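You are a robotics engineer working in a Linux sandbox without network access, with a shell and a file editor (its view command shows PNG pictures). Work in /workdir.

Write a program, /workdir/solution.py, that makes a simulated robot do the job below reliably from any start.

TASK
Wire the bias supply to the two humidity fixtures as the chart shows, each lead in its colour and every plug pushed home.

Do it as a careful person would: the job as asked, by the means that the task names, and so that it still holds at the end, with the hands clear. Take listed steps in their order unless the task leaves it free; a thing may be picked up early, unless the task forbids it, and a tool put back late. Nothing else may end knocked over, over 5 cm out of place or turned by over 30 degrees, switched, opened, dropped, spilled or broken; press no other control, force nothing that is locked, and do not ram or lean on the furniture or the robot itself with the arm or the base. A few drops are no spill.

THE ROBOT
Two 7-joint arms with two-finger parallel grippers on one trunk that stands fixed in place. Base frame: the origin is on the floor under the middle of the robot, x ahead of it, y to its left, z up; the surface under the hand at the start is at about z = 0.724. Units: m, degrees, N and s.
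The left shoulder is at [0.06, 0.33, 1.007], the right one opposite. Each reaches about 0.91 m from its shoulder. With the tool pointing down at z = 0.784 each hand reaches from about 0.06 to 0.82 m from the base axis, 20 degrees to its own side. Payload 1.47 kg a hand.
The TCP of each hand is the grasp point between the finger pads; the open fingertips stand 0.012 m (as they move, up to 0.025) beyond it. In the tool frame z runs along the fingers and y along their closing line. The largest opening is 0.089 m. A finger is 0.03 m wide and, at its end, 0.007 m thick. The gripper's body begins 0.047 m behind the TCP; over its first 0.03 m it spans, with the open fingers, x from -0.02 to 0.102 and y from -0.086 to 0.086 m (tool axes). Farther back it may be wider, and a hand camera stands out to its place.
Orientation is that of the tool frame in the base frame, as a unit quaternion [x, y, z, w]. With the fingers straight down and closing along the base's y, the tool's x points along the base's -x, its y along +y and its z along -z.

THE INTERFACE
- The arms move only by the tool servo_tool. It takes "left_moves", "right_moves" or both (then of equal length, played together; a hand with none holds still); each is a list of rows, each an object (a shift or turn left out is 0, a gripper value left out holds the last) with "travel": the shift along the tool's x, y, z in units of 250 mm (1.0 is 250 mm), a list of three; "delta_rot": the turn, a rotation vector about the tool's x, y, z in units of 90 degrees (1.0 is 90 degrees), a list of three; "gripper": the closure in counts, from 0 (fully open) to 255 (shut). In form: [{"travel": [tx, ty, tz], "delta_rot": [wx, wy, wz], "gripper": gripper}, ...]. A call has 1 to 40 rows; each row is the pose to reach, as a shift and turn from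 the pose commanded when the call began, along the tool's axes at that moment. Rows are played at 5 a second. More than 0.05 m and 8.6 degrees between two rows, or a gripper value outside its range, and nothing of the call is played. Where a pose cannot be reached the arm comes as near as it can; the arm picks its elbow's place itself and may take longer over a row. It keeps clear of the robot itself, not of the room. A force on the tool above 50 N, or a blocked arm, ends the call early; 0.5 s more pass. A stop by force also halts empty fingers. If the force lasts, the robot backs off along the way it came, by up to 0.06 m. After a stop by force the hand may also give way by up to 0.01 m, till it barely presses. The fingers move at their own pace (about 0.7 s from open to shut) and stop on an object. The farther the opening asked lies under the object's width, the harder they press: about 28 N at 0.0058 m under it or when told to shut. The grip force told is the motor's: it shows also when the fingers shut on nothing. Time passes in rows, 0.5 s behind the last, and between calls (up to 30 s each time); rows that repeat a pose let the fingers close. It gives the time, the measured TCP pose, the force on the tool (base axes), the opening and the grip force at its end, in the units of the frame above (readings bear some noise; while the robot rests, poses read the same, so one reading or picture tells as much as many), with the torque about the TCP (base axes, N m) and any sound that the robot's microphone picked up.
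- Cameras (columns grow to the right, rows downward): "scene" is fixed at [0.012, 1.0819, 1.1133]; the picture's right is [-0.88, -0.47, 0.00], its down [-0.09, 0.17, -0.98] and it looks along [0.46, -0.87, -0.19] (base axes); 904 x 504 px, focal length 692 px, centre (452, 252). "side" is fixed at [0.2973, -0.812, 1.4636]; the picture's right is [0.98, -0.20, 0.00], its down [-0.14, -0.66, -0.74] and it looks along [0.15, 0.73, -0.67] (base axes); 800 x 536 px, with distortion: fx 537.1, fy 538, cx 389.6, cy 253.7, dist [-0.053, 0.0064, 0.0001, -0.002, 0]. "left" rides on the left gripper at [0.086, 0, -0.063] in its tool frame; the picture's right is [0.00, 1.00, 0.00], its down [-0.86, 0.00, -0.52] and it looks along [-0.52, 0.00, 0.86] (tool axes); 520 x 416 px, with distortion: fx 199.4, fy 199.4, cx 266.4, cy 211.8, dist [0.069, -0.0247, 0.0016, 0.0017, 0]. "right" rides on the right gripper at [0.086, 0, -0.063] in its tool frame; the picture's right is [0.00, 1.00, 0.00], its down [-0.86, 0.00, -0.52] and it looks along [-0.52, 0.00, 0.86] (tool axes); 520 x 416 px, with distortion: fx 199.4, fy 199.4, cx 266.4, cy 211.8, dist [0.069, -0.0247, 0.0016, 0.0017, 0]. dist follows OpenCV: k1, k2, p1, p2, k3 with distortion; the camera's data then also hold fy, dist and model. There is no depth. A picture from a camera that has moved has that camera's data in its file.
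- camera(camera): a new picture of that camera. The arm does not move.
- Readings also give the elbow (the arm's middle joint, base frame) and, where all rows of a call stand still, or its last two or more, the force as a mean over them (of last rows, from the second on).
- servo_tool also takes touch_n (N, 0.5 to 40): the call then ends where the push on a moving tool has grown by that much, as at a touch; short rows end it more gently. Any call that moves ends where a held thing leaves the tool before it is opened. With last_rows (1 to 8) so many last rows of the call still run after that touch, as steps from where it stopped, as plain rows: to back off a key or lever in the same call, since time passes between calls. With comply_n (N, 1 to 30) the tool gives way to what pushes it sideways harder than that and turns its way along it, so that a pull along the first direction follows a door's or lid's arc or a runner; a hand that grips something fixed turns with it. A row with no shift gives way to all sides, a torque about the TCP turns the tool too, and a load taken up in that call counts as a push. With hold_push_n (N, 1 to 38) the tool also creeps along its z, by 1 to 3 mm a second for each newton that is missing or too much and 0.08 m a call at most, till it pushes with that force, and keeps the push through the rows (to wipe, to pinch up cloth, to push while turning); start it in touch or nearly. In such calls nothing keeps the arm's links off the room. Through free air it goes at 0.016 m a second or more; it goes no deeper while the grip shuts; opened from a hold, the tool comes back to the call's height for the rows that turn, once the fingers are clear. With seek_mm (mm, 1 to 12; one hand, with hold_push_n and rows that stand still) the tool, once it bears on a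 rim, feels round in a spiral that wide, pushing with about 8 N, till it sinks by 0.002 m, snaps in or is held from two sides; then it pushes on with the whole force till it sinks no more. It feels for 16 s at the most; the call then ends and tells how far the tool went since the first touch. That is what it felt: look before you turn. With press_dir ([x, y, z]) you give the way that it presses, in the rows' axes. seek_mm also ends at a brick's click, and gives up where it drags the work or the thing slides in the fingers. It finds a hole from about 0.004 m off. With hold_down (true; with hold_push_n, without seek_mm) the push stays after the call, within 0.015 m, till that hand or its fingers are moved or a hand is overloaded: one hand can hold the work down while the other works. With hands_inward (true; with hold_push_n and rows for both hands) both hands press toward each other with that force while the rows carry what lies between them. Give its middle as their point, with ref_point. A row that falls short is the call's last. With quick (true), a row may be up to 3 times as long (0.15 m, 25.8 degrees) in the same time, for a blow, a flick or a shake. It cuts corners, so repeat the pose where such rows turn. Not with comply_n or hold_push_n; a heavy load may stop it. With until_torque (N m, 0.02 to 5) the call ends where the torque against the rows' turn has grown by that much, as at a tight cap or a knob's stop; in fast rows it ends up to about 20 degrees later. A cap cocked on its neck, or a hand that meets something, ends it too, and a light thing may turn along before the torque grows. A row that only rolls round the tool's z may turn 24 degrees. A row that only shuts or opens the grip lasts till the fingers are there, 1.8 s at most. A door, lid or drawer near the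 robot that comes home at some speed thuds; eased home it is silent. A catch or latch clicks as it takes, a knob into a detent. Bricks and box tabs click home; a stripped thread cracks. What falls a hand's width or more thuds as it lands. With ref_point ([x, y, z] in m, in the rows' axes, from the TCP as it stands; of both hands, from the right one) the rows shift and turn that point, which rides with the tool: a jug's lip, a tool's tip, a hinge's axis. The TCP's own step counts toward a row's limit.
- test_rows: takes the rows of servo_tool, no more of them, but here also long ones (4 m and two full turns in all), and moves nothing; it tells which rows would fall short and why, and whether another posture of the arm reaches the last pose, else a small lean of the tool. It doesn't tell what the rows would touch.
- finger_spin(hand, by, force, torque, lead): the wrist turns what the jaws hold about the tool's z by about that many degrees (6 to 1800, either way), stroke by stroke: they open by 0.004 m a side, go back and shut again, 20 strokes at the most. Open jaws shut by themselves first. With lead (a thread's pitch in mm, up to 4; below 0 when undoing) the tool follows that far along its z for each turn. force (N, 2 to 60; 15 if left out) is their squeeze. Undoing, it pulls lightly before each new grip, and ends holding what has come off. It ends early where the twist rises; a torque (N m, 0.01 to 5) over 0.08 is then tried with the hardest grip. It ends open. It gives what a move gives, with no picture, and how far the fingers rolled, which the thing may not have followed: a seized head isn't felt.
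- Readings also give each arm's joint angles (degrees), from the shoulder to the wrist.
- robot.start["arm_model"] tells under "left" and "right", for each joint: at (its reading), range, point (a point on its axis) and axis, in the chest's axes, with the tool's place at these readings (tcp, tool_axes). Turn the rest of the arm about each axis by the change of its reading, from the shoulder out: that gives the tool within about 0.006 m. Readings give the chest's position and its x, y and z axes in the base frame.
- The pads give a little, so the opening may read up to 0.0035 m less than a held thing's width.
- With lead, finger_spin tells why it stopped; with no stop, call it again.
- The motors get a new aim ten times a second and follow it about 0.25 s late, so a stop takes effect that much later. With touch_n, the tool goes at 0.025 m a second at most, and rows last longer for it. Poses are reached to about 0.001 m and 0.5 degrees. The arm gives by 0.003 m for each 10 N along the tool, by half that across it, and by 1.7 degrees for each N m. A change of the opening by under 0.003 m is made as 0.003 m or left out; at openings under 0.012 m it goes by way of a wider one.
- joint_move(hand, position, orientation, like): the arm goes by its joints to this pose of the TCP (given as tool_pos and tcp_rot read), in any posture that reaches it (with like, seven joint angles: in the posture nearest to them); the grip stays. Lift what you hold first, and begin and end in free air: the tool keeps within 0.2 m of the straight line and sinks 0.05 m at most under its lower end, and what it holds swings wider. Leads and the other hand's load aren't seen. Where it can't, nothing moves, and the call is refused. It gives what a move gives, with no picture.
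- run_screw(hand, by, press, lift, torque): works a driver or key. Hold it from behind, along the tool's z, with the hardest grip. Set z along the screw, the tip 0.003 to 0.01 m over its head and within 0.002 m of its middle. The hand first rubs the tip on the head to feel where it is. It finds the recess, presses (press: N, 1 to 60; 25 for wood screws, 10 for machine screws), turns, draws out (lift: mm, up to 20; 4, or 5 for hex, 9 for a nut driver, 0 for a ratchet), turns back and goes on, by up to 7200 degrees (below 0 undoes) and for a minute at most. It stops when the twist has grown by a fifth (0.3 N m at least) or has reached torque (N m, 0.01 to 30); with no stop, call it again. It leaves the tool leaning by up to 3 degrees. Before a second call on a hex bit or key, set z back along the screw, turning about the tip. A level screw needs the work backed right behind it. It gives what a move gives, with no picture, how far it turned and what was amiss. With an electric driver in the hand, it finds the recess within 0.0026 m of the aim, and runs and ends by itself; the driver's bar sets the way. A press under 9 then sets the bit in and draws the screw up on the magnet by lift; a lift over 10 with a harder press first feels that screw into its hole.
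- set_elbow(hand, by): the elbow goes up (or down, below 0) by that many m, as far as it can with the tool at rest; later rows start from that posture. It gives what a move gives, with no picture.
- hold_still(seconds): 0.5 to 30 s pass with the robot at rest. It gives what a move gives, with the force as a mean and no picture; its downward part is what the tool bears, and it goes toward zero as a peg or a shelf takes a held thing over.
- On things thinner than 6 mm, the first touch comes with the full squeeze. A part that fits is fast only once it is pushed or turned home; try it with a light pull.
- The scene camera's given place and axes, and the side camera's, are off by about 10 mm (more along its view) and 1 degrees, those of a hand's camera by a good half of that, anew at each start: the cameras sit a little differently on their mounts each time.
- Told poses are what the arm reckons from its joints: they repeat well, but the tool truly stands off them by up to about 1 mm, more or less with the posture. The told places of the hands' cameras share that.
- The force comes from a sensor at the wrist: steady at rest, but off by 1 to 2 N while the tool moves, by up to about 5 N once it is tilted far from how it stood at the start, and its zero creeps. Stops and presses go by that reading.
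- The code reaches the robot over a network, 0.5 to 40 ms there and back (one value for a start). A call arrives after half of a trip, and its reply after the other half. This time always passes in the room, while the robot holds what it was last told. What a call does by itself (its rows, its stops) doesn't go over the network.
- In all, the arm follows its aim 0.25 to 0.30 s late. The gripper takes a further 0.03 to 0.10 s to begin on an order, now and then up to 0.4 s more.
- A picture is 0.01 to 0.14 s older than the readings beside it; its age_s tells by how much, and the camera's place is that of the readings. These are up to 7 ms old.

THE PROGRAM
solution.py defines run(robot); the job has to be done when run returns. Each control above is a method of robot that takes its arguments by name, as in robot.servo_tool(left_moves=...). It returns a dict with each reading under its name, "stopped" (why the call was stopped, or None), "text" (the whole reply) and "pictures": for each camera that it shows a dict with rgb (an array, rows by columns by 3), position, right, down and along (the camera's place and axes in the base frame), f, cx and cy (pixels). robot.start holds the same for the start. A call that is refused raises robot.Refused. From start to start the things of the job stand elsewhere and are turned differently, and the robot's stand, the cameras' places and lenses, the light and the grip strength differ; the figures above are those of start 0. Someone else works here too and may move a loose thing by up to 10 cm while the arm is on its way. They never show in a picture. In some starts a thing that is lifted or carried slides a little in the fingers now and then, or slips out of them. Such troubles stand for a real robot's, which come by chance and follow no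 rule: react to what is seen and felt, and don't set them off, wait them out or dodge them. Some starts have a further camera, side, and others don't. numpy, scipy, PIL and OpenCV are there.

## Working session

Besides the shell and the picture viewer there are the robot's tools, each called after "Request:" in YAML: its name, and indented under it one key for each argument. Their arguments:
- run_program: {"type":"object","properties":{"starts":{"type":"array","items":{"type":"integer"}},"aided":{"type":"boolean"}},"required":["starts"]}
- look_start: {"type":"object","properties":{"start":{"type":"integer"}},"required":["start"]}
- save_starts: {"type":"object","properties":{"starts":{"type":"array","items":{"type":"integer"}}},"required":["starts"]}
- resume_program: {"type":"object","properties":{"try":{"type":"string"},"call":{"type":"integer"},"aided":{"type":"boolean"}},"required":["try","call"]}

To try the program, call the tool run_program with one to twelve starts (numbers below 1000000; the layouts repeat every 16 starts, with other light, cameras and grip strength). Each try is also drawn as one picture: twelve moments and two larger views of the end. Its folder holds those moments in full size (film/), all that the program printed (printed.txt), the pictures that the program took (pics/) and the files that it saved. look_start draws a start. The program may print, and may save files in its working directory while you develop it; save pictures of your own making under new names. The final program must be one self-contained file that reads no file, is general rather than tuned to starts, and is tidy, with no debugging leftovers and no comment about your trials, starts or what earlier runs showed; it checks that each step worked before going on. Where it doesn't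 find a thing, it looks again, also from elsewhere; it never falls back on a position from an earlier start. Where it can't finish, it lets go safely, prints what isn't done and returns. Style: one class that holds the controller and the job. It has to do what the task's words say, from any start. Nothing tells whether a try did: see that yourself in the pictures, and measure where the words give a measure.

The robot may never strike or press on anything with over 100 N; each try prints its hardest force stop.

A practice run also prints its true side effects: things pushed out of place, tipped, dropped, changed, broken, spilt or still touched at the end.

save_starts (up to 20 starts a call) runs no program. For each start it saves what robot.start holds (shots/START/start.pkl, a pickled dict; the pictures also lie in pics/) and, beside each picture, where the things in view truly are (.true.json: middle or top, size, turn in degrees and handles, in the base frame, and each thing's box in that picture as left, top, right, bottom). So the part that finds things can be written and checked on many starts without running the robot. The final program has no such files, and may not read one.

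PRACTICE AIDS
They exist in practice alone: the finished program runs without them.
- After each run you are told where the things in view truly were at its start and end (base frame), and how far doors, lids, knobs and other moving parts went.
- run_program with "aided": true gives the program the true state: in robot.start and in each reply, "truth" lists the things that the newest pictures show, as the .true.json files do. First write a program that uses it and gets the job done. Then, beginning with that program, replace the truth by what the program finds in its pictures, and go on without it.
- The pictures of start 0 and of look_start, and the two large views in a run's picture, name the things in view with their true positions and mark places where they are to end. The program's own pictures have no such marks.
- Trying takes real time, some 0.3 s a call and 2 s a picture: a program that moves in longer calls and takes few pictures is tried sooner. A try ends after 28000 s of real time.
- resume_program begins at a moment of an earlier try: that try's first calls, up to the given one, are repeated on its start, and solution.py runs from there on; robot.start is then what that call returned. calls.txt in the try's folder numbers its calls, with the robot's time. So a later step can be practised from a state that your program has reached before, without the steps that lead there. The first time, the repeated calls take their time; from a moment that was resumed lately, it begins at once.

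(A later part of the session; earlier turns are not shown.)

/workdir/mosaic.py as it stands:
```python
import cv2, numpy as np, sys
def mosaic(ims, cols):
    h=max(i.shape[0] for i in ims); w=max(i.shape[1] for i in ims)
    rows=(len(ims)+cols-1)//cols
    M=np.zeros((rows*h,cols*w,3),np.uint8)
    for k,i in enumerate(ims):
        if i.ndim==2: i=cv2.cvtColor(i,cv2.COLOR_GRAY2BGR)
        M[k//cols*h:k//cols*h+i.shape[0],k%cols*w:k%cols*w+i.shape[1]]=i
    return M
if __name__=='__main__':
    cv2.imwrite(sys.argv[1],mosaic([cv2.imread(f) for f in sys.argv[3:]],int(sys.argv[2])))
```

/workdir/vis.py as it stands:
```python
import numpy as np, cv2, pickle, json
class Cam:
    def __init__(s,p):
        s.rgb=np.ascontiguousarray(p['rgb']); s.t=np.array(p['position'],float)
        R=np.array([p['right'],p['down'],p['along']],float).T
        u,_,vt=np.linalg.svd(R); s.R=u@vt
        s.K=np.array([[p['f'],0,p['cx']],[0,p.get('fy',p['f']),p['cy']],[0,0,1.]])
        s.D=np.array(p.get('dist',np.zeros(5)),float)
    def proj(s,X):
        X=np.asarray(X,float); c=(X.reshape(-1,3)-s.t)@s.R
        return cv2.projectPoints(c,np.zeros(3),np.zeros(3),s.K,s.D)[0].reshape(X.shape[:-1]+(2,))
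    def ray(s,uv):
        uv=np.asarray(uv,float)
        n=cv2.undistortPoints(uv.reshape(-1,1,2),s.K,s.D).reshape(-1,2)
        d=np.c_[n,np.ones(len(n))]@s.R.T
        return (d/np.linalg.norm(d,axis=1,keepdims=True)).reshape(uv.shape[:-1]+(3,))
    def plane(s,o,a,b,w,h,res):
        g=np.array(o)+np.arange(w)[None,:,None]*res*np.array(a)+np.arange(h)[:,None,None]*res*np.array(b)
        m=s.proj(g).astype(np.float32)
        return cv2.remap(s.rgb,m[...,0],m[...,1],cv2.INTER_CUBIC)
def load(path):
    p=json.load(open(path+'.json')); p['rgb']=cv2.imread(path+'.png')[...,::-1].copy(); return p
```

Request:
run_program:
  starts: [0,8,11]

```text
start 0: the program ran to its end; ended at 57 s after 50 calls; force stops 0; side effects: none; picture: runs/003_start0/film.png
truly, at the start (base frame, m): red test lead middle [0.413, 0.196, 0.726]; red banana plug middle [0.487, 0.292, 0.73], turned -51.0 degrees; red banana plug middle [0.522, 0.248, 0.73], turned -51.0 degrees; black test lead middle [0.39, 0.093, 0.727]; black banana plug middle [0.519, 0.085, 0.73], turned -99.0 degrees; black banana plug middle [0.498, 0.032, 0.73], turned -106.0 degrees; yellow test lead middle [0.37, 0.131, 0.728]; yellow banana plug middle [0.483, 0.175, 0.73], turned -74.0 degrees; yellow banana plug middle [0.494, 0.137, 0.73], turned -79.0 degrees; blue test lead middle [0.416, -0.044, 0.726]; blue banana plug middle [0.531, -0.005, 0.73], turned -85.0 degrees; blue banana plug middle [0.536, -0.061, 0.73], turned -85.0 degrees; yellow test lead middle [0.494, -0.391, 0.726]; yellow banana plug middle [0.593, -0.322, 0.73], turned -69.0 degrees; yellow banana plug middle [0.613, -0.374, 0.73], turned -69.0 degrees; blue test lead middle [0.408, -0.278, 0.726]
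truly, at the end (base frame, m): red test lead middle [0.413, 0.196, 0.726]; red banana plug middle [0.487, 0.292, 0.73], turned -51.0 degrees; red banana plug middle [0.522, 0.248, 0.73], turned -51.0 degrees; black test lead middle [0.39, 0.093, 0.727]; black banana plug middle [0.519, 0.085, 0.73], turned -99.0 degrees; black banana plug middle [0.498, 0.032, 0.73], turned -106.0 degrees; yellow test lead middle [0.37, 0.131, 0.728]; yellow banana plug middle [0.483, 0.175, 0.73], turned -74.0 degrees; yellow banana plug middle [0.494, 0.137, 0.73], turned -79.0 degrees; blue test lead middle [0.416, -0.044, 0.726]; blue banana plug middle [0.531, -0.005, 0.73], turned -85.0 degrees; blue banana plug middle [0.536, -0.061, 0.73], turned -85.0 degrees; yellow test lead middle [0.494, -0.391, 0.726]; yellow banana plug middle [0.593, -0.322, 0.73], turned -69.0 degrees; yellow banana plug middle [0.613, -0.374, 0.73], turned -69.0 degrees; blue test lead middle [0.408, -0.278, 0.726]
 ["right joints allow a turn about the tool's z of: [360.0, -10.0]"]
move right [ 0.5  -0.07  0.84] err [-0.4 -0.4 -0.5] [0.   0.   0.13] 0.044 None 43.5 [0.0, -0.1, -0.2] [76.3, 25.3, -49.1, 116.5, 25.2, 49.2, -137.0] [0.136, -0.1881, 1.257] ["right joints allow a turn about the tool's z of: [340.0, -40.0]"]
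move right [ 0.5  -0.27  0.84] err [-0.5 -0.1  0.2] [ 0.06 -0.22 -0.13] 0.0 None 46.6 [0.0, 0.0, 0.0] [-68.2, 27.9, 78.4, 130.7, -37.0, 49.5, -175.3] [0.1618, -0.4469, 1.2611] ["right joints allow a turn about the tool's z of: [360.0, -10.0]"]
move right [ 0.5  -0.29  0.8 ] err [-0.4 -0.7  0.4] [ 0.11  0.   -0.11] 0.0888 None 48.1 [-0.1, 0.1, -0.2] [-61.6, 28.2, 66.9, 132.1, -39.5, 43.4, -146.6] [0.1771, -0.4449, 1.255] ["right joints allow a turn about the tool's z of: [350.0, -40.0]"]
move right [ 0.45 -0.33  0.8 ] err [-0.3 -0.5 -0.1] [ 0.08 -0.22 -0.24] 0.0888 None 49.7 [0.0, 0.0, -0.3] [-87.0, 50.3, 87.4, 140.1, -63.7, 59.0, -175.5] [0.1239, -0.5541, 1.1918] ["right joints allow a turn about the tool's z of: [360.0, 0.0]"]
{'stopped': None, 'text': 'right hand would fall short: row 1, 2, 3, 4, 5, 6, 7, 8, 9, 10, 11, 12 (row 1: joint 7 at its end (1 is at the shoulder); short by 0.0 m and 7.0 degrees; another posture of the arm reaches the last pose)', 'right hand would fall short': 'row 1, 2, 3, 4, 5, 6, 7, 8, 9, 10, 11, 12 (row 1: joint 7 at its end (1 is at the shoulder); short by 0.0 m and 7.0 degrees; another posture of the arm reaches the last pose)', 'pictures': {}}
{'stopped': None, 'text': 'every row is in reach', 'every row is in reach': '', 'pictures': {}}
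move right [ 0.45 -0.33  0.8 ] err [-0.8 -0.8 -0.3] [ 0.23 -0.12 21.48] 0.0888 None 50.8 [-0.1, 0.0, -0.1] [-85.3, 89.7, 96.6, 138.1, -85.1, 94.1, -175.4] [0.1361, -0.618, 1.0141] ['right hand out of reach, approached as far as the arm can: row 2 (row 2: joint 7 at its end (1 is at the shoulder); short by 0.0 m and 7.0 degrees)', "right joints allow a turn about the tool's z of: [350.0, 0.0]"]
move right [ 0.45 -0.33  0.8 ] err [-0.3 -0.7  0.2] [ 0.03 -0.16 21.78] 0.0888 None 54.9 [0.1, 0.1, 0.1] [-85.5, 83.9, 95.2, 137.9, -82.2, 89.1, -35.6] [0.1351, -0.6162, 1.0431] ["right joints allow a turn about the tool's z of: [210.0, -140.0]"]
move right [ 0.4  -0.38  1.  ] err [-15.6  21.    0.3] [-0.12 -0.12 21.45] 0.0888 None 57.3 [0.1, -0.2, -0.2] [-88.6, 84.4, 129.8, 132.2, -56.9, 113.7, -105.6] [0.1069, -0.6171, 1.069] ["right joints allow a turn about the tool's z of: [330.0, -90.0]"]

start 8: the program ran to its end; ended at 59 s after 50 calls; force stops 0; side effects: none; picture: runs/003_start8/film.png
truly, at the start (base frame, m): red test lead middle [0.612, 0.275, 0.719]; red banana plug middle [0.732, 0.261, 0.723], turned -110.0 degrees; red banana plug middle [0.713, 0.209, 0.723], turned -110.0 degrees; black test lead middle [0.437, 0.046, 0.719]; black banana plug middle [0.559, 0.006, 0.723], turned -123.0 degrees; black banana plug middle [0.528, -0.041, 0.723], turned -123.0 degrees; yellow test lead middle [0.398, 0.139, 0.719]; yellow banana plug middle [0.517, 0.107, 0.723], turned -118.0 degrees; yellow banana plug middle [0.491, 0.058, 0.723], turned -118.0 degrees; blue test lead middle [0.404, -0.122, 0.72]; blue banana plug middle [0.521, -0.088, 0.723], turned -88.0 degrees; blue banana plug middle [0.523, -0.144, 0.723], turned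 -91.0 degrees; yellow test lead middle [0.286, -0.38, 0.719]; yellow banana plug middle [0.403, -0.351, 0.723], turned -89.0 degrees; yellow banana plug middle [0.404, -0.407, 0.723], turned -89.0 degrees; blue test lead middle [0.327, -0.251, 0.719]
truly, at the end (base frame, m): red test lead middle [0.612, 0.275, 0.719]; red banana plug middle [0.732, 0.261, 0.723], turned -110.0 degrees; red banana plug middle [0.713, 0.209, 0.723], turned -110.0 degrees; black test lead middle [0.437, 0.046, 0.719]; black banana plug middle [0.559, 0.006, 0.723], turned -123.0 degrees; black banana plug middle [0.528, -0.041, 0.723], turned -123.0 degrees; yellow test lead middle [0.398, 0.139, 0.719]; yellow banana plug middle [0.517, 0.107, 0.723], turned -118.0 degrees; yellow banana plug middle [0.491, 0.058, 0.723], turned -118.0 degrees; blue test lead middle [0.404, -0.122, 0.72]; blue banana plug middle [0.521, -0.088, 0.723], turned -88.0 degrees; blue banana plug middle [0.523, -0.144, 0.723], turned -91.0 degrees; yellow test lead middle [0.286, -0.38, 0.719]; yellow banana plug middle [0.403, -0.351, 0.723], turned -89.0 degrees; yellow banana plug middle [0.404, -0.407, 0.723], turned -89.0 degrees; blue test lead middle [0.327, -0.251, 0.719]
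 0.3, -0.6] [-84.1, -100.6, 72.4, 118.1, 91.4, 110.3, 175.3] [0.0801, -0.0348, 0.969] ['right hand out of reach, approached as far as the arm can: row 4 (row 4: joint 7 at its end (1 is at the shoulder); short by 0.001 m and 4.0 degrees)', "right joints allow a turn about the tool's z of: [0.0, -350.0]"]
move right [ 0.5  -0.27  0.84] err [ 30.3 -24.6  -0.7] [ -0.06   0.22 -14.41] 0.0 None 48.1 [-0.2, 0.2, -0.3] [-105.6, -93.6, 76.4, 119.4, 86.3, 103.8, 90.6] [0.1879, -0.061, 1.0012] ["right joints allow a turn about the tool's z of: [80.0, -260.0]"]
move right [ 0.5  -0.29  0.8 ] err [ 34.8 -24.2  -0.9] [ -0.11   0.34 -14.36] 0.0889 None 49.7 [-0.3, 0.0, -0.2] [-107.3, -95.6, 81.4, 119.9, 90.4, 100.5, 118.8] [0.197, -0.0661, 0.9859] ["right joints allow a turn about the tool's z of: [50.0, -290.0]"]
move right [ 0.45 -0.33  0.8 ] err [ 45.9 -35.5  -0.7] [ -0.04   0.11 -14.41] 0.0889 None 51.2 [-0.3, 0.5, -0.4] [-108.1, -96.8, 81.2, 128.1, 89.9, 101.2, 69.9] [0.2003, -0.069, 0.9798] ["right joints allow a turn about the tool's z of: [100.0, -240.0]"]
{'stopped': None, 'text': 'every row is in reach', 'every row is in reach': '', 'pictures': {}}
{'stopped': None, 'text': 'right hand would fall short: row 8, 9, 10, 11, 12 (row 8: joint 7 at its end (1 is at the shoulder); short by 0.0 m and 15.0 degrees; another posture of the arm reaches the last pose)', 'right hand would fall short': 'row 8, 9, 10, 11, 12 (row 8: joint 7 at its end (1 is at the shoulder); short by 0.0 m and 15.0 degrees; another posture of the arm reaches the last pose)', 'pictures': {}}
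move right [ 0.45 -0.33  0.8 ] err [ 46.  -35.1  -0.6] [  0.03   0.16 -14.32] 0.0889 None 52.5 [-0.1, 0.3, -0.1] [-107.9, -96.3, 81.4, 128.1, 89.6, 100.5, 40.1] [0.1991, -0.0679, 0.9831] ["right joints allow a turn about the tool's z of: [130.0, -210.0]"]
move right [ 0.45 -0.33  0.8 ] err [ 45.6 -32.9  -2.5] [  0.13   0.19 -19.43] 0.0889 None 56.6 [-0.3, 0.0, -0.2] [-106.7, -87.4, 85.1, 128.3, 84.9, 92.4, 175.4] [0.194, -0.0649, 1.0252] ['right hand out of reach, approached as far as the arm can: row 18 (row 18: joint 7 at its end (1 is at the shoulder); short by 0.002 m and 5.0 degrees)', "right joints allow a turn about the tool's z of: [0.0, -350.0]"]
move right [ 0.4  -0.38  1.  ] err [ 65.8 -48.3  -1.4] [ -0.23   0.   -19.7 ] 0.0889 None 59.0 [-0.1, 0.1, -0.2] [-113.4, -66.8, 63.7, 118.1, 56.8, 100.2, 100.4] [0.2061, -0.1103, 1.144] ["right joints allow a turn about the tool's z of: [80.0, -310.0]"]

start 11: the program ran to its end; ended at 58 s after 50 calls; force stops 0; side effects: none; picture: runs/003_start11/film.png
truly, at the start (base frame, m): red test lead middle [0.408, 0.331, 0.714]; red banana plug middle [0.529, 0.322, 0.718], turned -107.0 degrees; red banana plug middle [0.513, 0.269, 0.718], turned -107.0 degrees; black test lead middle [0.445, 0.009, 0.714]; black banana plug middle [0.546, 0.085, 0.718], turned -66.0 degrees; black banana plug middle [0.569, 0.034, 0.718], turned -66.0 degrees; yellow test lead middle [0.432, 0.164, 0.714]; yellow banana plug middle [0.545, 0.214, 0.718], turned -79.0 degrees; yellow banana plug middle [0.556, 0.16, 0.718], turned -79.0 degrees; blue test lead middle [0.493, -0.065, 0.714]; blue banana plug middle [0.602, -0.012, 0.718], turned -78.0 degrees; blue banana plug middle [0.614, -0.067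, 0.718], turned -78.0 degrees; yellow test lead middle [0.544, -0.38, 0.715]; yellow banana plug middle [0.633, -0.299, 0.718], turned -65.0 degrees; yellow banana plug middle [0.66, -0.349, 0.718], turned -65.0 degrees; blue test lead middle [0.54, -0.221, 0.714]
truly, at the end (base frame, m): red test lead middle [0.408, 0.331, 0.714]; red banana plug middle [0.529, 0.322, 0.718], turned -107.0 degrees; red banana plug middle [0.513, 0.269, 0.718], turned -107.0 degrees; black test lead middle [0.445, 0.009, 0.714]; black banana plug middle [0.546, 0.085, 0.718], turned -66.0 degrees; black banana plug middle [0.569, 0.034, 0.718], turned -66.0 degrees; yellow test lead middle [0.432, 0.164, 0.714]; yellow banana plug middle [0.545, 0.214, 0.718], turned -79.0 degrees; yellow banana plug middle [0.556, 0.16, 0.718], turned -79.0 degrees; blue test lead middle [0.493, -0.065, 0.714]; blue banana plug middle [0.602, -0.012, 0.718], turned -78.0 degrees; blue banana plug middle [0.614, -0.067, 0.718], turned -78.0 degrees; yellow test lead middle [0.544, -0.38, 0.715]; yellow banana plug middle [0.633, -0.299, 0.718], turned -65.0 degrees; yellow banana plug middle [0.66, -0.349, 0.718], turned -65.0 degrees; blue test lead middle [0.54, -0.221, 0.714]
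nts allow a turn about the tool's z of: [310.0, -70.0]"]
move right [ 0.5  -0.07  0.84] err [-0.2  0.1 -0.1] [0.03 0.11 0.02] 0.0443 None 44.3 [-0.4, -0.4, 0.2] [148.9, -41.5, -109.5, 114.2, -46.2, 59.4, -88.3] [0.263, -0.395, 1.2149] ["right joints allow a turn about the tool's z of: [280.0, -100.0]"]
move right [ 0.5  -0.27  0.84] err [ 0.2 -0.2 -0.2] [-0.11 -0.03 -0.02] 0.0 None 46.6 [-0.1, -0.3, -0.2] [108.6, -49.4, -92.9, 127.9, -57.0, 64.5, -162.3] [0.181, -0.5262, 1.196] ["right joints allow a turn about the tool's z of: [360.0, -20.0]"]
move right [ 0.5  -0.29  0.8 ] err [ 0.3 -0.3  0. ] [-0.11  0.34  0.  ] 0.0887 None 48.2 [-0.2, -0.4, 0.0] [110.4, -46.2, -101.6, 129.5, -57.8, 56.6, -134.8] [0.1841, -0.517, 1.2021] ["right joints allow a turn about the tool's z of: [340.0, -40.0]"]
move right [ 0.45 -0.33  0.8 ] err [-0.3 -0.3 -0.3] [ 0.04 -0.11  0.01] 0.0887 None 49.9 [-0.2, -0.4, -0.1] [93.1, -51.4, -92.4, 139.9, -64.3, 60.0, -174.9] [0.125, -0.5571, 1.188] ["right joints allow a turn about the tool's z of: [360.0, 0.0]"]
{'stopped': None, 'text': 'right hand would fall short: row 1, 2, 3, 4, 5, 6, 7, 8, 9, 10, 11, 12 (row 1: joint 7 at its end (1 is at the shoulder); short by 0.0 m and 7.0 degrees; another posture of the arm reaches the last pose)', 'right hand would fall short': 'row 1, 2, 3, 4, 5, 6, 7, 8, 9, 10, 11, 12 (row 1: joint 7 at its end (1 is at the shoulder); short by 0.0 m and 7.0 degrees; another posture of the arm reaches the last pose)', 'pictures': {}}
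{'stopped': None, 'text': 'every row is in reach', 'every row is in reach': '', 'pictures': {}}
move right [ 0.45 -0.33  0.8 ] err [ 0.3 -0.4 -0.2] [-0.09 -0.07 21.84] 0.0887 None 50.9 [0.0, -0.2, -0.1] [94.8, -88.5, -83.7, 137.8, -84.3, 93.0, -175.3] [0.1369, -0.6169, 1.02] ['right hand out of reach, approached as far as the arm can: row 2 (row 2: joint 7 at its end (1 is at the shoulder); short by 0.0 m and 7.0 degrees)', "right joints allow a turn about the tool's z of: [350.0, 0.0]"]
move right [ 0.45 -0.33  0.8 ] err [-0.1 -0.5 -0.4] [ 0.03 -0.16 21.62] 0.0887 None 55.2 [-0.2, -0.3, 0.0] [94.3, -82.5, -85.3, 138.1, -81.6, 87.6, -36.0] [0.134, -0.615, 1.05] ["right joints allow a turn about the tool's z of: [210.0, -140.0]"]
move right [ 0.4  -0.38  1.  ] err [-15.4  22.3  -0.1] [ 0.23  0.   21.56] 0.0887 None 57.5 [0.1, -0.1, -0.1] [91.3, -83.5, -50.5, 132.3, -56.6, 113.1, -105.6] [0.1069, -0.6157, 1.0728] ["right joints allow a turn about the tool's z of: [330.0, -90.0]"]
```

```bash
cd /workdir; for s in 0 8 11; do echo start $s; grep ^move runs/003_start$s/printed.txt | sed -E 's/err.*None [0-9.]+ \[[^]]*\]//; s/\["(right|left) joints.*//; s/\[.(right|left) hand out.*/OUT/; s/ +/ /g; s/move //' | head -25; done; grep ^move runs/003_start0/printed.txt | head -12 | sed -E 's/.*err//; s/None.*//'
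```

```text
start 0
left [0.4 0.28 1. ] [42.9, -30.0, -28.9, 135.8, -14.7, 71.5, -157.9] [-0.0009, 0.4208, 1.284] 
right [ 0.4 -0.38 1. ] [52.7, -42.5, -47.7, 134.4, -30.4, 78.9, -159.9] [-0.013, -0.4899, 1.2469] 
left [0.45 0.11 0.9 ] [46.8, -8.3, -14.7, 143.0, -25.1, 30.5, -127.9] [0.075, 0.333, 1.304] 
left [0.5 0.18 0.87] [74.0, -4.1, -56.1, 144.9, -8.2, 17.8, -175.2] [0.104, 0.3338, 1.301] 
left [0.5 0.03 0.87] [82.5, 21.1, -44.8, 117.3, -6.8, 42.4, -99.9] [0.1149, 0.1958, 1.2669] 
left [0.5 0.03 0.87] [76.9, 28.5, -37.2, 105.0, -13.1, 59.3, -126.8] [0.1311, 0.1651, 1.2449] 
left [0.5 0.03 0.87] [-40.3, 26.6, 69.1, 133.9, -30.1, 14.0, -133.8] [0.2049, 0.3882, 1.261] 
left [ 0.5 -0.07 0.84] [5.5, 41.6, 46.9, 93.5, -33.8, 60.0, -117.4] [0.277, 0.2702, 1.2021] 
left [ 0.5 -0.07 0.84] [9.5, 39.1, 41.2, 93.8, -29.2, 58.3, -89.7] [0.267, 0.2598, 1.209] 
left [0.5 0.13 0.84] [-34.0, 25.0, 61.5, 122.7, -29.6, 48.5, -164.6] [0.2067, 0.374, 1.2619] 
left [0.5 0.15 0.8 ] [-27.5, 25.5, 50.8, 125.4, -29.8, 42.2, -136.5] [0.217, 0.366, 1.257] 
left [0.45 0.33 0.8 ] [-86.9, 50.1, 87.3, 140.0, -63.5, 58.8, -175.4] [0.1238, 0.5531, 1.193] 
left [0.45 0.33 0.8 ] [-85.1, 88.8, 96.5, 137.9, -84.5, 93.3, -175.4] [0.1372, 0.6169, 1.0191] OUT
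left [0.45 0.33 0.8 ] [-85.7, 82.6, 94.8, 138.0, -81.6, 87.7, -36.0] [0.1341, 0.615, 1.0491] 
left [0.4 0.28 1. ] [-72.3, 77.3, 124.4, 126.3, -58.3, 108.0, -95.3] [0.1858, 0.5831, 1.1] 
right [ 0.45 -0.25 0.9 ] [57.6, -26.9, -47.0, 152.9, -44.8, 33.5, -134.3] [0.0381, -0.4361, 1.2839] 
right [ 0.5 -0.32 0.87] [76.6, -29.8, -81.3, 145.6, -47.2, 28.0, -168.3] [0.078, -0.4769, 1.265] 
right [ 0.5 -0.17 0.87] [82.1, 4.3, -57.0, 135.1, -24.5, 35.1, -100.4] [0.1111, -0.2861, 1.2971] 
right [ 0.5 -0.17 0.87] [101.8, -23.8, -89.4, 144.8, -4.3, 17.0, -170.6] [0.136, -0.4351, 1.275] 
right [ 0.5 -0.17 0.87] [97.4, 22.0, -69.4, 127.8, -11.5, 44.9, -139.1] [0.0919, -0.1979, 1.272] 
right [ 0.5 -0.07 0.84] [71.4, 23.1, -43.6, 116.7, 21.4, 48.2, -164.4] [0.142, -0.1999, 1.2621] 
right [ 0.5 -0.07 0.84] [76.3, 25.3, -49.1, 116.5, 25.2, 49.2, -137.0] [0.136, -0.1881, 1.257] 
right [ 0.5 -0.27 0.84] [-68.2, 27.9, 78.4, 130.7, -37.0, 49.5, -175.3] [0.1618, -0.4469, 1.2611] 
right [ 0.5 -0.29 0.8 ] [-61.6, 28.2, 66.9, 132.1, -39.5, 43.4, -146.6] [0.1771, -0.4449, 1.255] 
right [ 0.45 -0.33 0.8 ] [-87.0, 50.3, 87.4, 140.1, -63.7, 59.0, -175.5] [0.1239, -0.5541, 1.1918] 
start 8
left [0.4 0.28 1. ] [37.8, -28.8, -24.9, 135.8, -12.4, 71.1, -160.1] [-0.005, 0.4081, 1.2869] 
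right [ 0.4 -0.38 1. ] [-55.2, -34.3, 38.3, 135.4, 21.3, 73.8, 151.7] [0.0118, -0.204, 1.2719] 
left [0.45 0.11 0.9 ] [41.4, -8.2, -9.4, 143.2, -24.2, 30.0, -128.6] [0.0731, 0.33, 1.304] 
left [0.5 0.18 0.87] [73.6, -4.2, -55.9, 145.1, -8.2, 17.3, -175.4] [0.1038, 0.335, 1.3009] 
left [0.5 0.03 0.87] [82.7, 21.2, -45.0, 117.4, -6.7, 42.3, -99.9] [0.115, 0.195, 1.2669] 
left [0.5 0.03 0.87] [76.9, 28.5, -37.3, 105.0, -12.8, 59.2, -127.1] [0.131, 0.1649, 1.245] 
left [0.5 0.03 0.87] [-41.7, 28.0, 70.3, 133.8, -33.8, 14.4, -131.5] [0.2071, 0.3951, 1.2569] 
left [ 0.5 -0.07 0.84] [4.5, 42.4, 48.5, 93.4, -35.3, 60.7, -116.6] [0.2801, 0.2729, 1.2001] 
left [ 0.5 -0.07 0.84] [8.2, 39.8, 43.1, 93.7, -30.6, 58.9, -89.2] [0.2702, 0.264, 1.207] 
left [0.5 0.13 0.84] [-36.0, 26.9, 64.0, 122.4, -32.4, 49.5, -162.4] [0.2121, 0.382, 1.2579] 
left [0.5 0.15 0.8 ] [-30.0, 26.6, 53.4, 125.4, -32.1, 42.6, -134.8] [0.2189, 0.3729, 1.2549] 
left [0.45 0.33 0.8 ] [-86.3, 50.3, 87.2, 139.6, -63.2, 59.3, -175.2] [0.1271, 0.553, 1.192] 
left [0.45 0.33 0.8 ] [-84.2, 95.9, 98.3, 137.6, -87.6, 99.8, -175.5] [0.141, 0.6149, 0.9839] OUT
left [0.45 0.33 0.8 ] [-84.3, 93.4, 97.7, 137.7, -86.6, 97.8, -35.3] [0.141, 0.6159, 0.9969] 
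left [0.4 0.28 1. ] [-67.1, 84.2, 126.6, 125.3, -61.9, 114.9, -92.4] [0.211, 0.579, 1.068] 
right [ 0.45 -0.25 0.9 ] [-43.9, -35.6, 60.4, 152.6, 46.9, 34.8, 160.0] [-0.016, -0.1932, 1.2601] 
right [ 0.5 -0.32 0.87] [-53.6, -10.4, 55.7, 147.2, 38.3, 23.5, 129.7] [0.0809, -0.2849, 1.301] 
right [ 0.5 -0.17 0.87] [-73.6, -89.1, 79.1, 134.4, 83.0, 77.1, 175.6] [0.027, -0.035, 1.0219] OUT
right [ 0.5 -0.17 0.87] [-91.3, -65.5, 80.9, 134.2, 91.7, 93.1, 118.9] [0.1182, -0.0678, 1.1359] 
right [ 0.5 -0.17 0.87] [-71.5, -96.1, 80.3, 130.5, 75.0, 75.7, 151.2] [0.016, -0.0361, 0.9851] 
right [ 0.5 -0.07 0.84] [-80.0, -80.3, 83.1, 118.2, 78.2, 91.6, 150.0] [0.0611, -0.0378, 1.063] 
right [ 0.5 -0.07 0.84] [-84.1, -100.6, 72.4, 118.1, 91.4, 110.3, 175.3] [0.0801, -0.0348, 0.969] OUT
right [ 0.5 -0.27 0.84] [-105.6, -93.6, 76.4, 119.4, 86.3, 103.8, 90.6] [0.1879, -0.061, 1.0012] 
right [ 0.5 -0.29 0.8 ] [-107.3, -95.6, 81.4, 119.9, 90.4, 100.5, 118.8] [0.197, -0.0661, 0.9859] 
right [ 0.45 -0.33 0.8 ] [-108.1, -96.8, 81.2, 128.1, 89.9, 101.2, 69.9] [0.2003, -0.069, 0.9798] 
start 11
left [0.4 0.28 1. ] [34.6, -28.2, -22.3, 136.1, -10.8, 70.7, -161.6] [-0.0079, 0.401, 1.288] 
right [ 0.4 -0.38 1. ] [67.6, -55.8, -53.8, 133.0, -42.1, 88.4, -148.9] [0.0132, -0.554, 1.1969] 
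left [0.45 0.11 0.9 ] [38.1, -8.1, -6.0, 143.5, -23.5, 29.4, -129.0] [0.0719, 0.328, 1.304] 
left [0.5 0.18 0.87] [104.0, -27.8, -87.5, 140.8, -55.7, 30.6, -141.5] [0.1431, 0.448, 1.2671] 
left [0.5 0.03 0.87] [167.2, -29.1, -119.3, 113.5, -54.0, 60.6, -69.2] [0.2309, 0.3221, 1.2501] 
left [0.5 0.03 0.87] [174.6, -44.1, -113.8, 100.5, -64.0, 87.7, -97.6] [0.2829, 0.303, 1.2029] 
left [0.5 0.03 0.87] [129.9, -56.3, -96.2, 128.9, -74.2, 36.9, -106.3] [0.258, 0.4861, 1.1651] 
left [ 0.5 -0.07 0.84] [173.4, -57.9, -109.7, 91.3, -56.7, 72.8, -106.1] [0.3218, 0.31, 1.1481] 
left [ 0.5 -0.07 0.84] [174.6, -55.3, -112.7, 91.5, -53.6, 70.8, -77.4] [0.316, 0.3051, 1.1571] 
left [0.5 0.13 0.84] [132.8, -55.3, -95.5, 119.2, -60.8, 69.6, -145.1] [0.264, 0.4731, 1.1698] 
left [0.5 0.15 0.8 ] [132.6, -53.0, -102.5, 122.1, -61.9, 62.3, -116.8] [0.2609, 0.4729, 1.1741] 
left [0.45 0.33 0.8 ] [93.2, -57.4, -91.2, 139.2, -68.2, 65.0, -172.8] [0.126, 0.5742, 1.1642] 
left [0.45 0.33 0.8 ] [94.8, -88.2, -83.8, 138.0, -84.3, 92.7, -175.2] [0.136, 0.6172, 1.0219] OUT
left [0.45 0.33 0.8 ] [94.5, -82.7, -85.2, 138.0, -81.6, 87.9, -35.6] [0.1351, 0.6149, 1.0489] 
left [0.4 0.28 1. ] [108.6, -77.8, -55.5, 125.9, -58.6, 109.1, -95.0] [0.19, 0.5819, 1.0979] 
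right [ 0.45 -0.25 0.9 ] [78.8, -43.7, -64.2, 150.2, -64.7, 49.6, -120.5] [0.07, -0.5209, 1.2349] 
right [ 0.5 -0.32 0.87] [82.0, -50.7, -83.3, 142.9, -69.0, 44.9, -154.5] [0.081, -0.5581, 1.197] 
right [ 0.5 -0.17 0.87] [125.6, -21.8, -96.4, 131.6, -54.9, 50.4, -79.5] [0.169, -0.393, 1.2771] 
right [ 0.5 -0.17 0.87] [102.4, -54.6, -91.1, 139.7, -61.8, 34.3, -130.5] [0.163, -0.5531, 1.176] 
right [ 0.5 -0.17 0.87] [144.7, -27.0, -106.5, 123.1, -59.6, 70.4, -106.5] [0.2079, -0.3729, 1.2609] 
right [ 0.5 -0.07 0.84] [147.3, -45.6, -106.3, 113.6, -50.5, 62.3, -115.6] [0.272, -0.4061, 1.2019] 
right [ 0.5 -0.07 0.84] [148.9, -41.5, -109.5, 114.2, -46.2, 59.4, -88.3] [0.263, -0.395, 1.2149] 
right [ 0.5 -0.27 0.84] [108.6, -49.4, -92.9, 127.9, -57.0, 64.5, -162.3] [0.181, -0.5262, 1.196] 
right [ 0.5 -0.29 0.8 ] [110.4, -46.2, -101.6, 129.5, -57.8, 56.6, -134.8] [0.1841, -0.517, 1.2021] 
right [ 0.45 -0.33 0.8 ] [93.1, -51.4, -92.4, 139.9, -64.3, 60.0, -174.9] [0.125, -0.5571, 1.188] 
 [ 0.  -0.4 -0.2] [ 0.11 -0.11 -0.11] 0.0888 
 [-0.9 -0.1  0.1] [-0.23  0.    0.  ] 0.0888 
 [ 0.1 -0.6  0.7] [0.  0.3 0. ] 0.0888 
 [-0.1 -0.2 -0.2] [ 0.    0.23 -0.12] 0.0 
 [-0.3 -0.3  0.3] [ 0.06 -0.03  0.14] 0.0189 
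 [ 0.1 -0.6  0.1] [ 0.03  0.12 -0.3 ] 0.0888 
 [ 0.4 -0.2  0. ] [-0.09 -0.09 -0.12] 0.0888 
 [ 0.7 -0.3  0.7] [0.23 0.11 0.11] 0.0888 
 [ 0.6 -0.1  0. ] [ 0.    0.   -0.27] 0.044 
 [-0.3  0.2 -0.1] [ 0.08 -0.14  0.16] 0.0 
 [-0.3  0.1 -0.4] [-0.11  0.34 -0.11] 0.0888 
 [-0.1  0.4  0. ] [-0.08 -0.22 -0.01] 0.0888 
```

```bash
cd /workdir; cat > jacks.py <<'E'
import numpy as np, cv2, pickle, glob
from scipy.optimize import least_squares
from scipy.spatial.transform import Rotation as Rot
from scipy import ndimage
from vis import *
from mosaic import mosaic
def blobs(c):
    g=cv2.GaussianBlur(cv2.cvtColor(c.rgb,cv2.COLOR_RGB2GRAY).astype(np.float32),(0,0),0.6)
    bg=cv2.morphologyEx(g,cv2.MORPH_CLOSE,np.ones((27,27),np.uint8))
    r=cv2.resize(g/np.maximum(bg,1),None,fx=3,fy=3,interpolation=cv2.INTER_LINEAR)
    cs,_=cv2.findContours((r<0.62).astype(np.uint8),cv2.RETR_LIST,cv2.CHAIN_APPROX_NONE)
    out=[]
    for k in cs:
        A=-cv2.contourArea(k,True)
        if A<150 or A>9000: continue
        (x,y),(a,b),th=cv2.fitEllipse(k)
        t=np.radians(th); q=(k[:,0]-[x,y])@np.array([[np.cos(t),-np.sin(t)],[np.sin(t),np.cos(t)]])
        e=np.std(np.hypot(q[:,0]/a*2,q[:,1]/b*2))
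        if e<0.06 and a/b>0.3: out.append([(x-1)/3,(y-1)/3,A/9,e])
    return np.array(out).reshape(-1,4)
if __name__=='__main__':
    ims=[]
    for s in (0,8,11):
        for i in (0,2,9,11):
            d=pickle.load(open(f'runs/003_start{s}/look{i:02d}.pkl','rb')); c=Cam(d['pic'])
            im=c.rgb[...,::-1].copy()
            B=blobs(c)
            for b in B: cv2.circle(im,(int(b[0]+.5),int(b[1]+.5)),2,(0,0,255) if b[3]>0.04 else (0,255,0),-1)
            ims.append(im)
    cv2.imwrite('my/a.png',mosaic(ims,4))
E
python3 jacks.py
```

```text
(no output)
```

View /workdir/my/a.png

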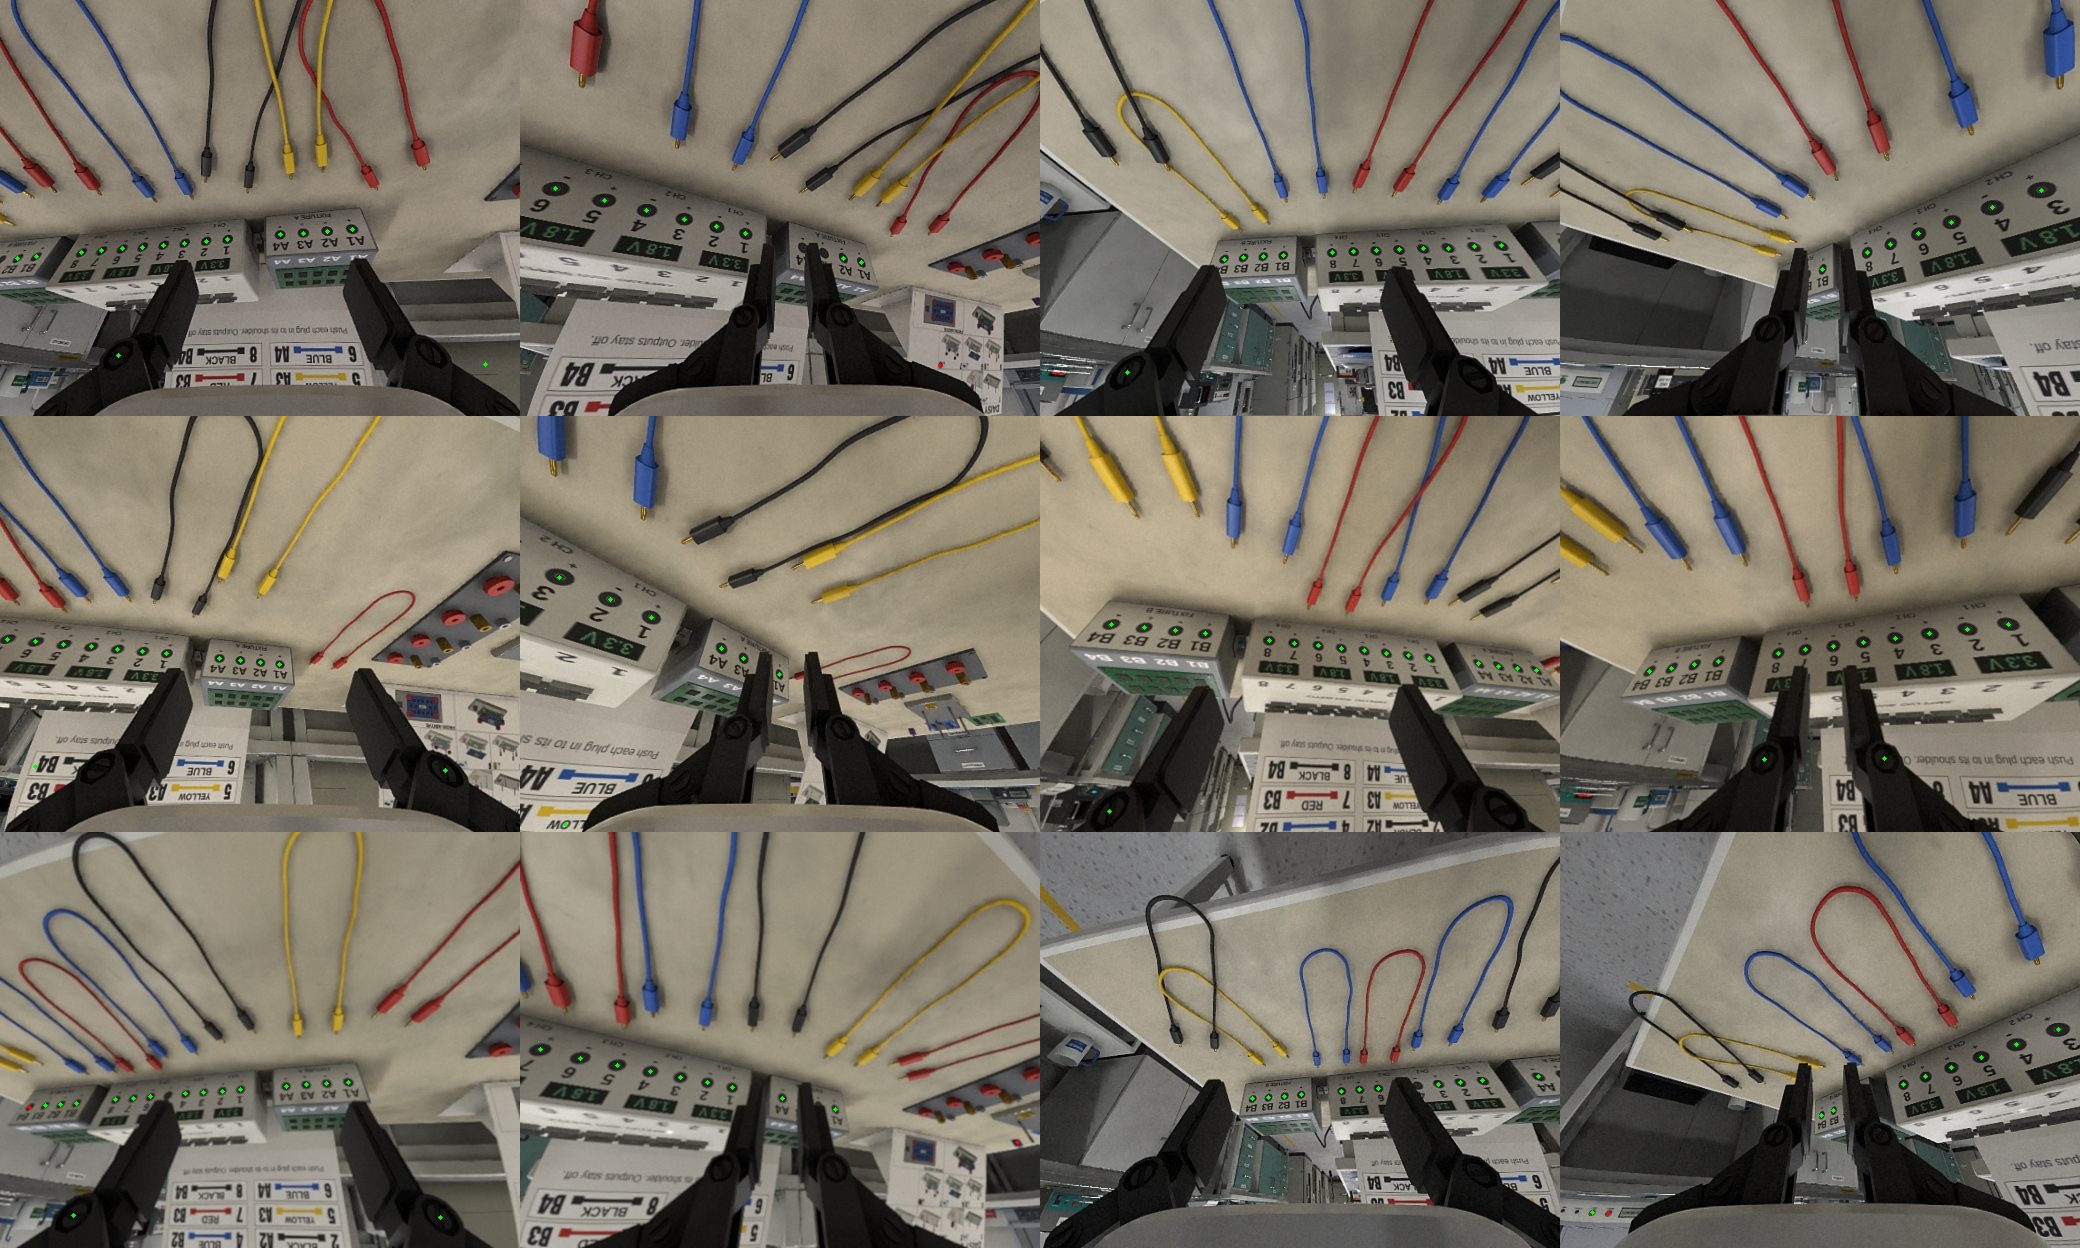

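```bash
cd /workdir; cat > ba.py <<'E'
from jacks import *
P=0.036
PAT=np.r_[0.21+P*np.arange(3,-1,-1),P*(3.5-np.arange(8)),-0.21-P*np.arange(4)]
def assoc(c,B,z=0.757):
    d=c.ray(B[:,:2]); X=c.t+d*((z-c.t[2])/d[:,2])[:,None]
    ok=(d[:,2]<-0.1)&(X[:,0]<0.9)&(abs(X[:,1])<0.7); idx=np.where(ok)[0]; X=X[ok,:2]
    return idx,X
def run(s):
    V=[pickle.load(open(f,'rb')) for f in sorted(glob.glob(f'runs/003_start{s}/look*.pkl'))]
    C=[Cam(v['pic']) for v in V]; Bs=[blobs(c) for c in C]; H=[int(v['hand']=='right') for v in V]
    Xs=[assoc(c,B) for c,B in zip(C,Bs)]
    X=np.vstack([x[1] for x in Xs]); best=(0,)
    for yaw in np.radians(np.arange(-20,20,1.)):
        n=np.array([np.cos(yaw),np.sin(yaw)]); t=np.array([-n[1],n[0]])
        d=np.median(X@n); w=np.exp(-((X@n-d)/0.012)**2/2)
        for o in np.arange(-0.25,0.15,0.003):
            sc=(w*np.exp(-(np.abs((X@t-o)[:,None]-PAT).min(1)/0.006)**2/2)).sum()
            if sc>best[0]: best=(sc,yaw,d,o,n,t)
    _,yaw,d,o,n,t=best
    J=np.c_[d*n+(PAT+o)[:,None]*t,np.full(16,0.757)]
    E=np.zeros((2,6))
    def cam(i,E):
        c=C[i]; e=E[H[i]]; return c.R@Rot.from_rotvec(e[3:]).as_matrix(), c.t+c.R@e[:3]
    N=[cv2.undistortPoints(B[:,None,:2].copy(),c.K,c.D)[:,0] for c,B in zip(C,Bs)]
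    for tol in (0.013,0.01,0.004,0.002):
        obs=[]
        for i in range(len(C)):
            R,tt=cam(i,E); q=(J-tt)@R; D=np.linalg.norm(q[:,None,:2]/q[:,None,2:]-N[i][None],axis=2)*q[:,2:]
            for j in range(16):
                if q[j,2]>0 and D[j].min()<tol: obs.append((i,j,*N[i][D[j].argmin()]))
        obs=np.array(obs); I=obs[:,0].astype(int); K=obs[:,1].astype(int)
        def res(x):
            E=x[:12].reshape(2,6); J=x[12:].reshape(16,3)
            cs=[cam(i,E) for i in range(len(C))]; R=np.array([a for a,b in cs]); T=np.array([b for a,b in cs])
            q=np.einsum('ni,nij->nj',J[K]-T[I],R[I]); return np.r_[((q[:,:2]/q[:,2:]-obs[:,2:])*199.4).ravel(),(E/[.02,.02,.02,.04,.04,.04]).ravel()]
        r=least_squares(res,np.r_[E.ravel(),J.ravel()],loss='soft_l1',f_scale=0.5,x_scale=0.001)
        E=r.x[:12].reshape(2,6); J=r.x[12:].reshape(16,3)
    f=r.fun[:-12].reshape(-1,2)
    print('start',s,len(obs),'rms',f.std(),'yaw',np.degrees(yaw)); print((E*[1e3,1e3,1e3,57.3,57.3,57.3]).round(2))
    print('view means',[np.round(f[I==i].mean(0),1).tolist() for i in range(len(C))])
    t=(J[4]-J[11])[:2]; t/=np.linalg.norm(t); n=np.array([t[1],-t[0]]); m=J[4:12,:2].mean(0)
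    print(np.round(np.c_[(J[:,:2]-m)@n,(J[:,:2]-m)@t,J[:,2]].T*1000,1))
    return E,J
if __name__=='__main__':
    np.set_printoptions(linewidth=200,suppress=True)
    for s in (0,8,11): run(s)
E
python3 ba.py
```

```text
start 0 174 rms 0.19691264813937687 yaw 9.0
[[ -1.32  -4.58 -11.11  -0.37   0.17   0.65]
 [  1.67  -4.43  -4.07   0.3   -0.04  -0.37]]
view means [[-0.1, -0.1], [-0.0, -0.0], [0.0, 0.2], [0.1, -0.0], [0.2, 0.0], [-0.1, 0.1], [-0.4, -0.2], [0.2, 0.1], [-0.0, -0.1], [0.2, -0.1], [0.2, -0.1], [-0.0, -0.1], [0.1, -0.0], [0.0, 0.3], [-0.4, 0.2], [-0.1, 0.2], [0.0, 0.0], [-0.1, -0.6]]
[[  -0.3   -0.    -0.1   -0.2    0.1    0.1   -0.1   -0.2   -0.1    0.1    0.     0.1    0.3    0.4    0.6   -0.2]
 [ 319.3  283.3  247.4  211.4  126.4   90.2   54.1   18.   -18.   -54.2  -90.3 -126.3 -211.7 -247.8 -284.1 -319.8]
 [ 766.6  766.4  766.5  766.4  766.1  766.   765.9  766.   765.9  765.6  765.6  765.6  765.2  765.1  764.9  765.4]]
start 8 162 rms 0.13489730956870585 yaw -10.0
[[ 0.86  0.03 -3.28 -0.34 -0.62  0.12]
 [ 1.97 -4.21  4.84 -0.34 -0.46  0.64]]
view means [[0.2, -0.0], [-0.0, 0.0], [0.0, 0.0], [0.0, 0.2], [-0.1, -0.0], [0.0, -0.1], [-0.0, 0.0], [-0.0, 0.1], [-0.1, -0.2], [0.1, 0.1], [-0.0, 0.0], [-0.0, -0.1], [-0.0, 0.3], [0.0, -0.1], [-0.1, -0.1], [0.1, -0.2], [-0.1, 0.3], [0.1, -0.2]]
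[[   0.3    0.2    0.1   -0.2   -0.     0.1    0.1   -0.     0.    -0.    -0.1   -0.     0.1    0.    -0.1   -0. ]
 [ 319.2  283.   246.9  210.8  126.    89.9   53.9   17.8  -18.1  -53.9  -89.9 -125.8 -210.8 -246.6 -282.2 -318. ]
 [ 757.7  757.9  757.9  758.1  758.1  758.1  758.1  758.2  758.2  758.3  758.4  758.4  758.4  758.6  758.6  758.7]]
start 11 83 rms 0.11805984150203123 yaw 10.0
[[ 3.38 -4.61 -1.11  0.57  0.22 -0.29]
 [ 5.   -9.19  0.31  0.44  0.26 -0.54]]
view means [[0.1, 0.0], [0.0, 0.0], [-0.1, 0.0], [0.0, 0.0], [0.1, 0.1], [-0.0, -0.2], [0.1, 0.1], [0.0, 0.0], [-0.2, -0.1], [nan, nan], [nan, nan], [nan, nan], [nan, nan], [nan, nan], [0.0, -0.0], [nan, nan], [nan, nan], [nan, nan]]
[[     0.1     -0.3     -0.2     -0.1      0.1     -0.1     -0.1     -0.3     -0.2      0.2      0.4      0.1     16.7  -2966.7 -21886.2     -5.4]
 [   319.     282.8    246.9    210.8    125.7     89.7     53.7     18.     -17.9    -53.9    -89.9   -125.5   -232.1  35524.4  36131.1   -309.6]
 [   753.7    754.2    754.2    754.3    754.4    754.7    754.7    755.     755.1    754.9    754.9    755.2    746.8  14463.1  27969.7    758.9]]/workdir/ba.py:40: RuntimeWarning: Mean of empty slice.
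  print('view means',[np.round(f[I==i].mean(0),1).tolist() for i in range(len(C))])
numpy/_core/_methods.py:136: RuntimeWarning: invalid value encountered in divide
  ret = um.true_divide(
```

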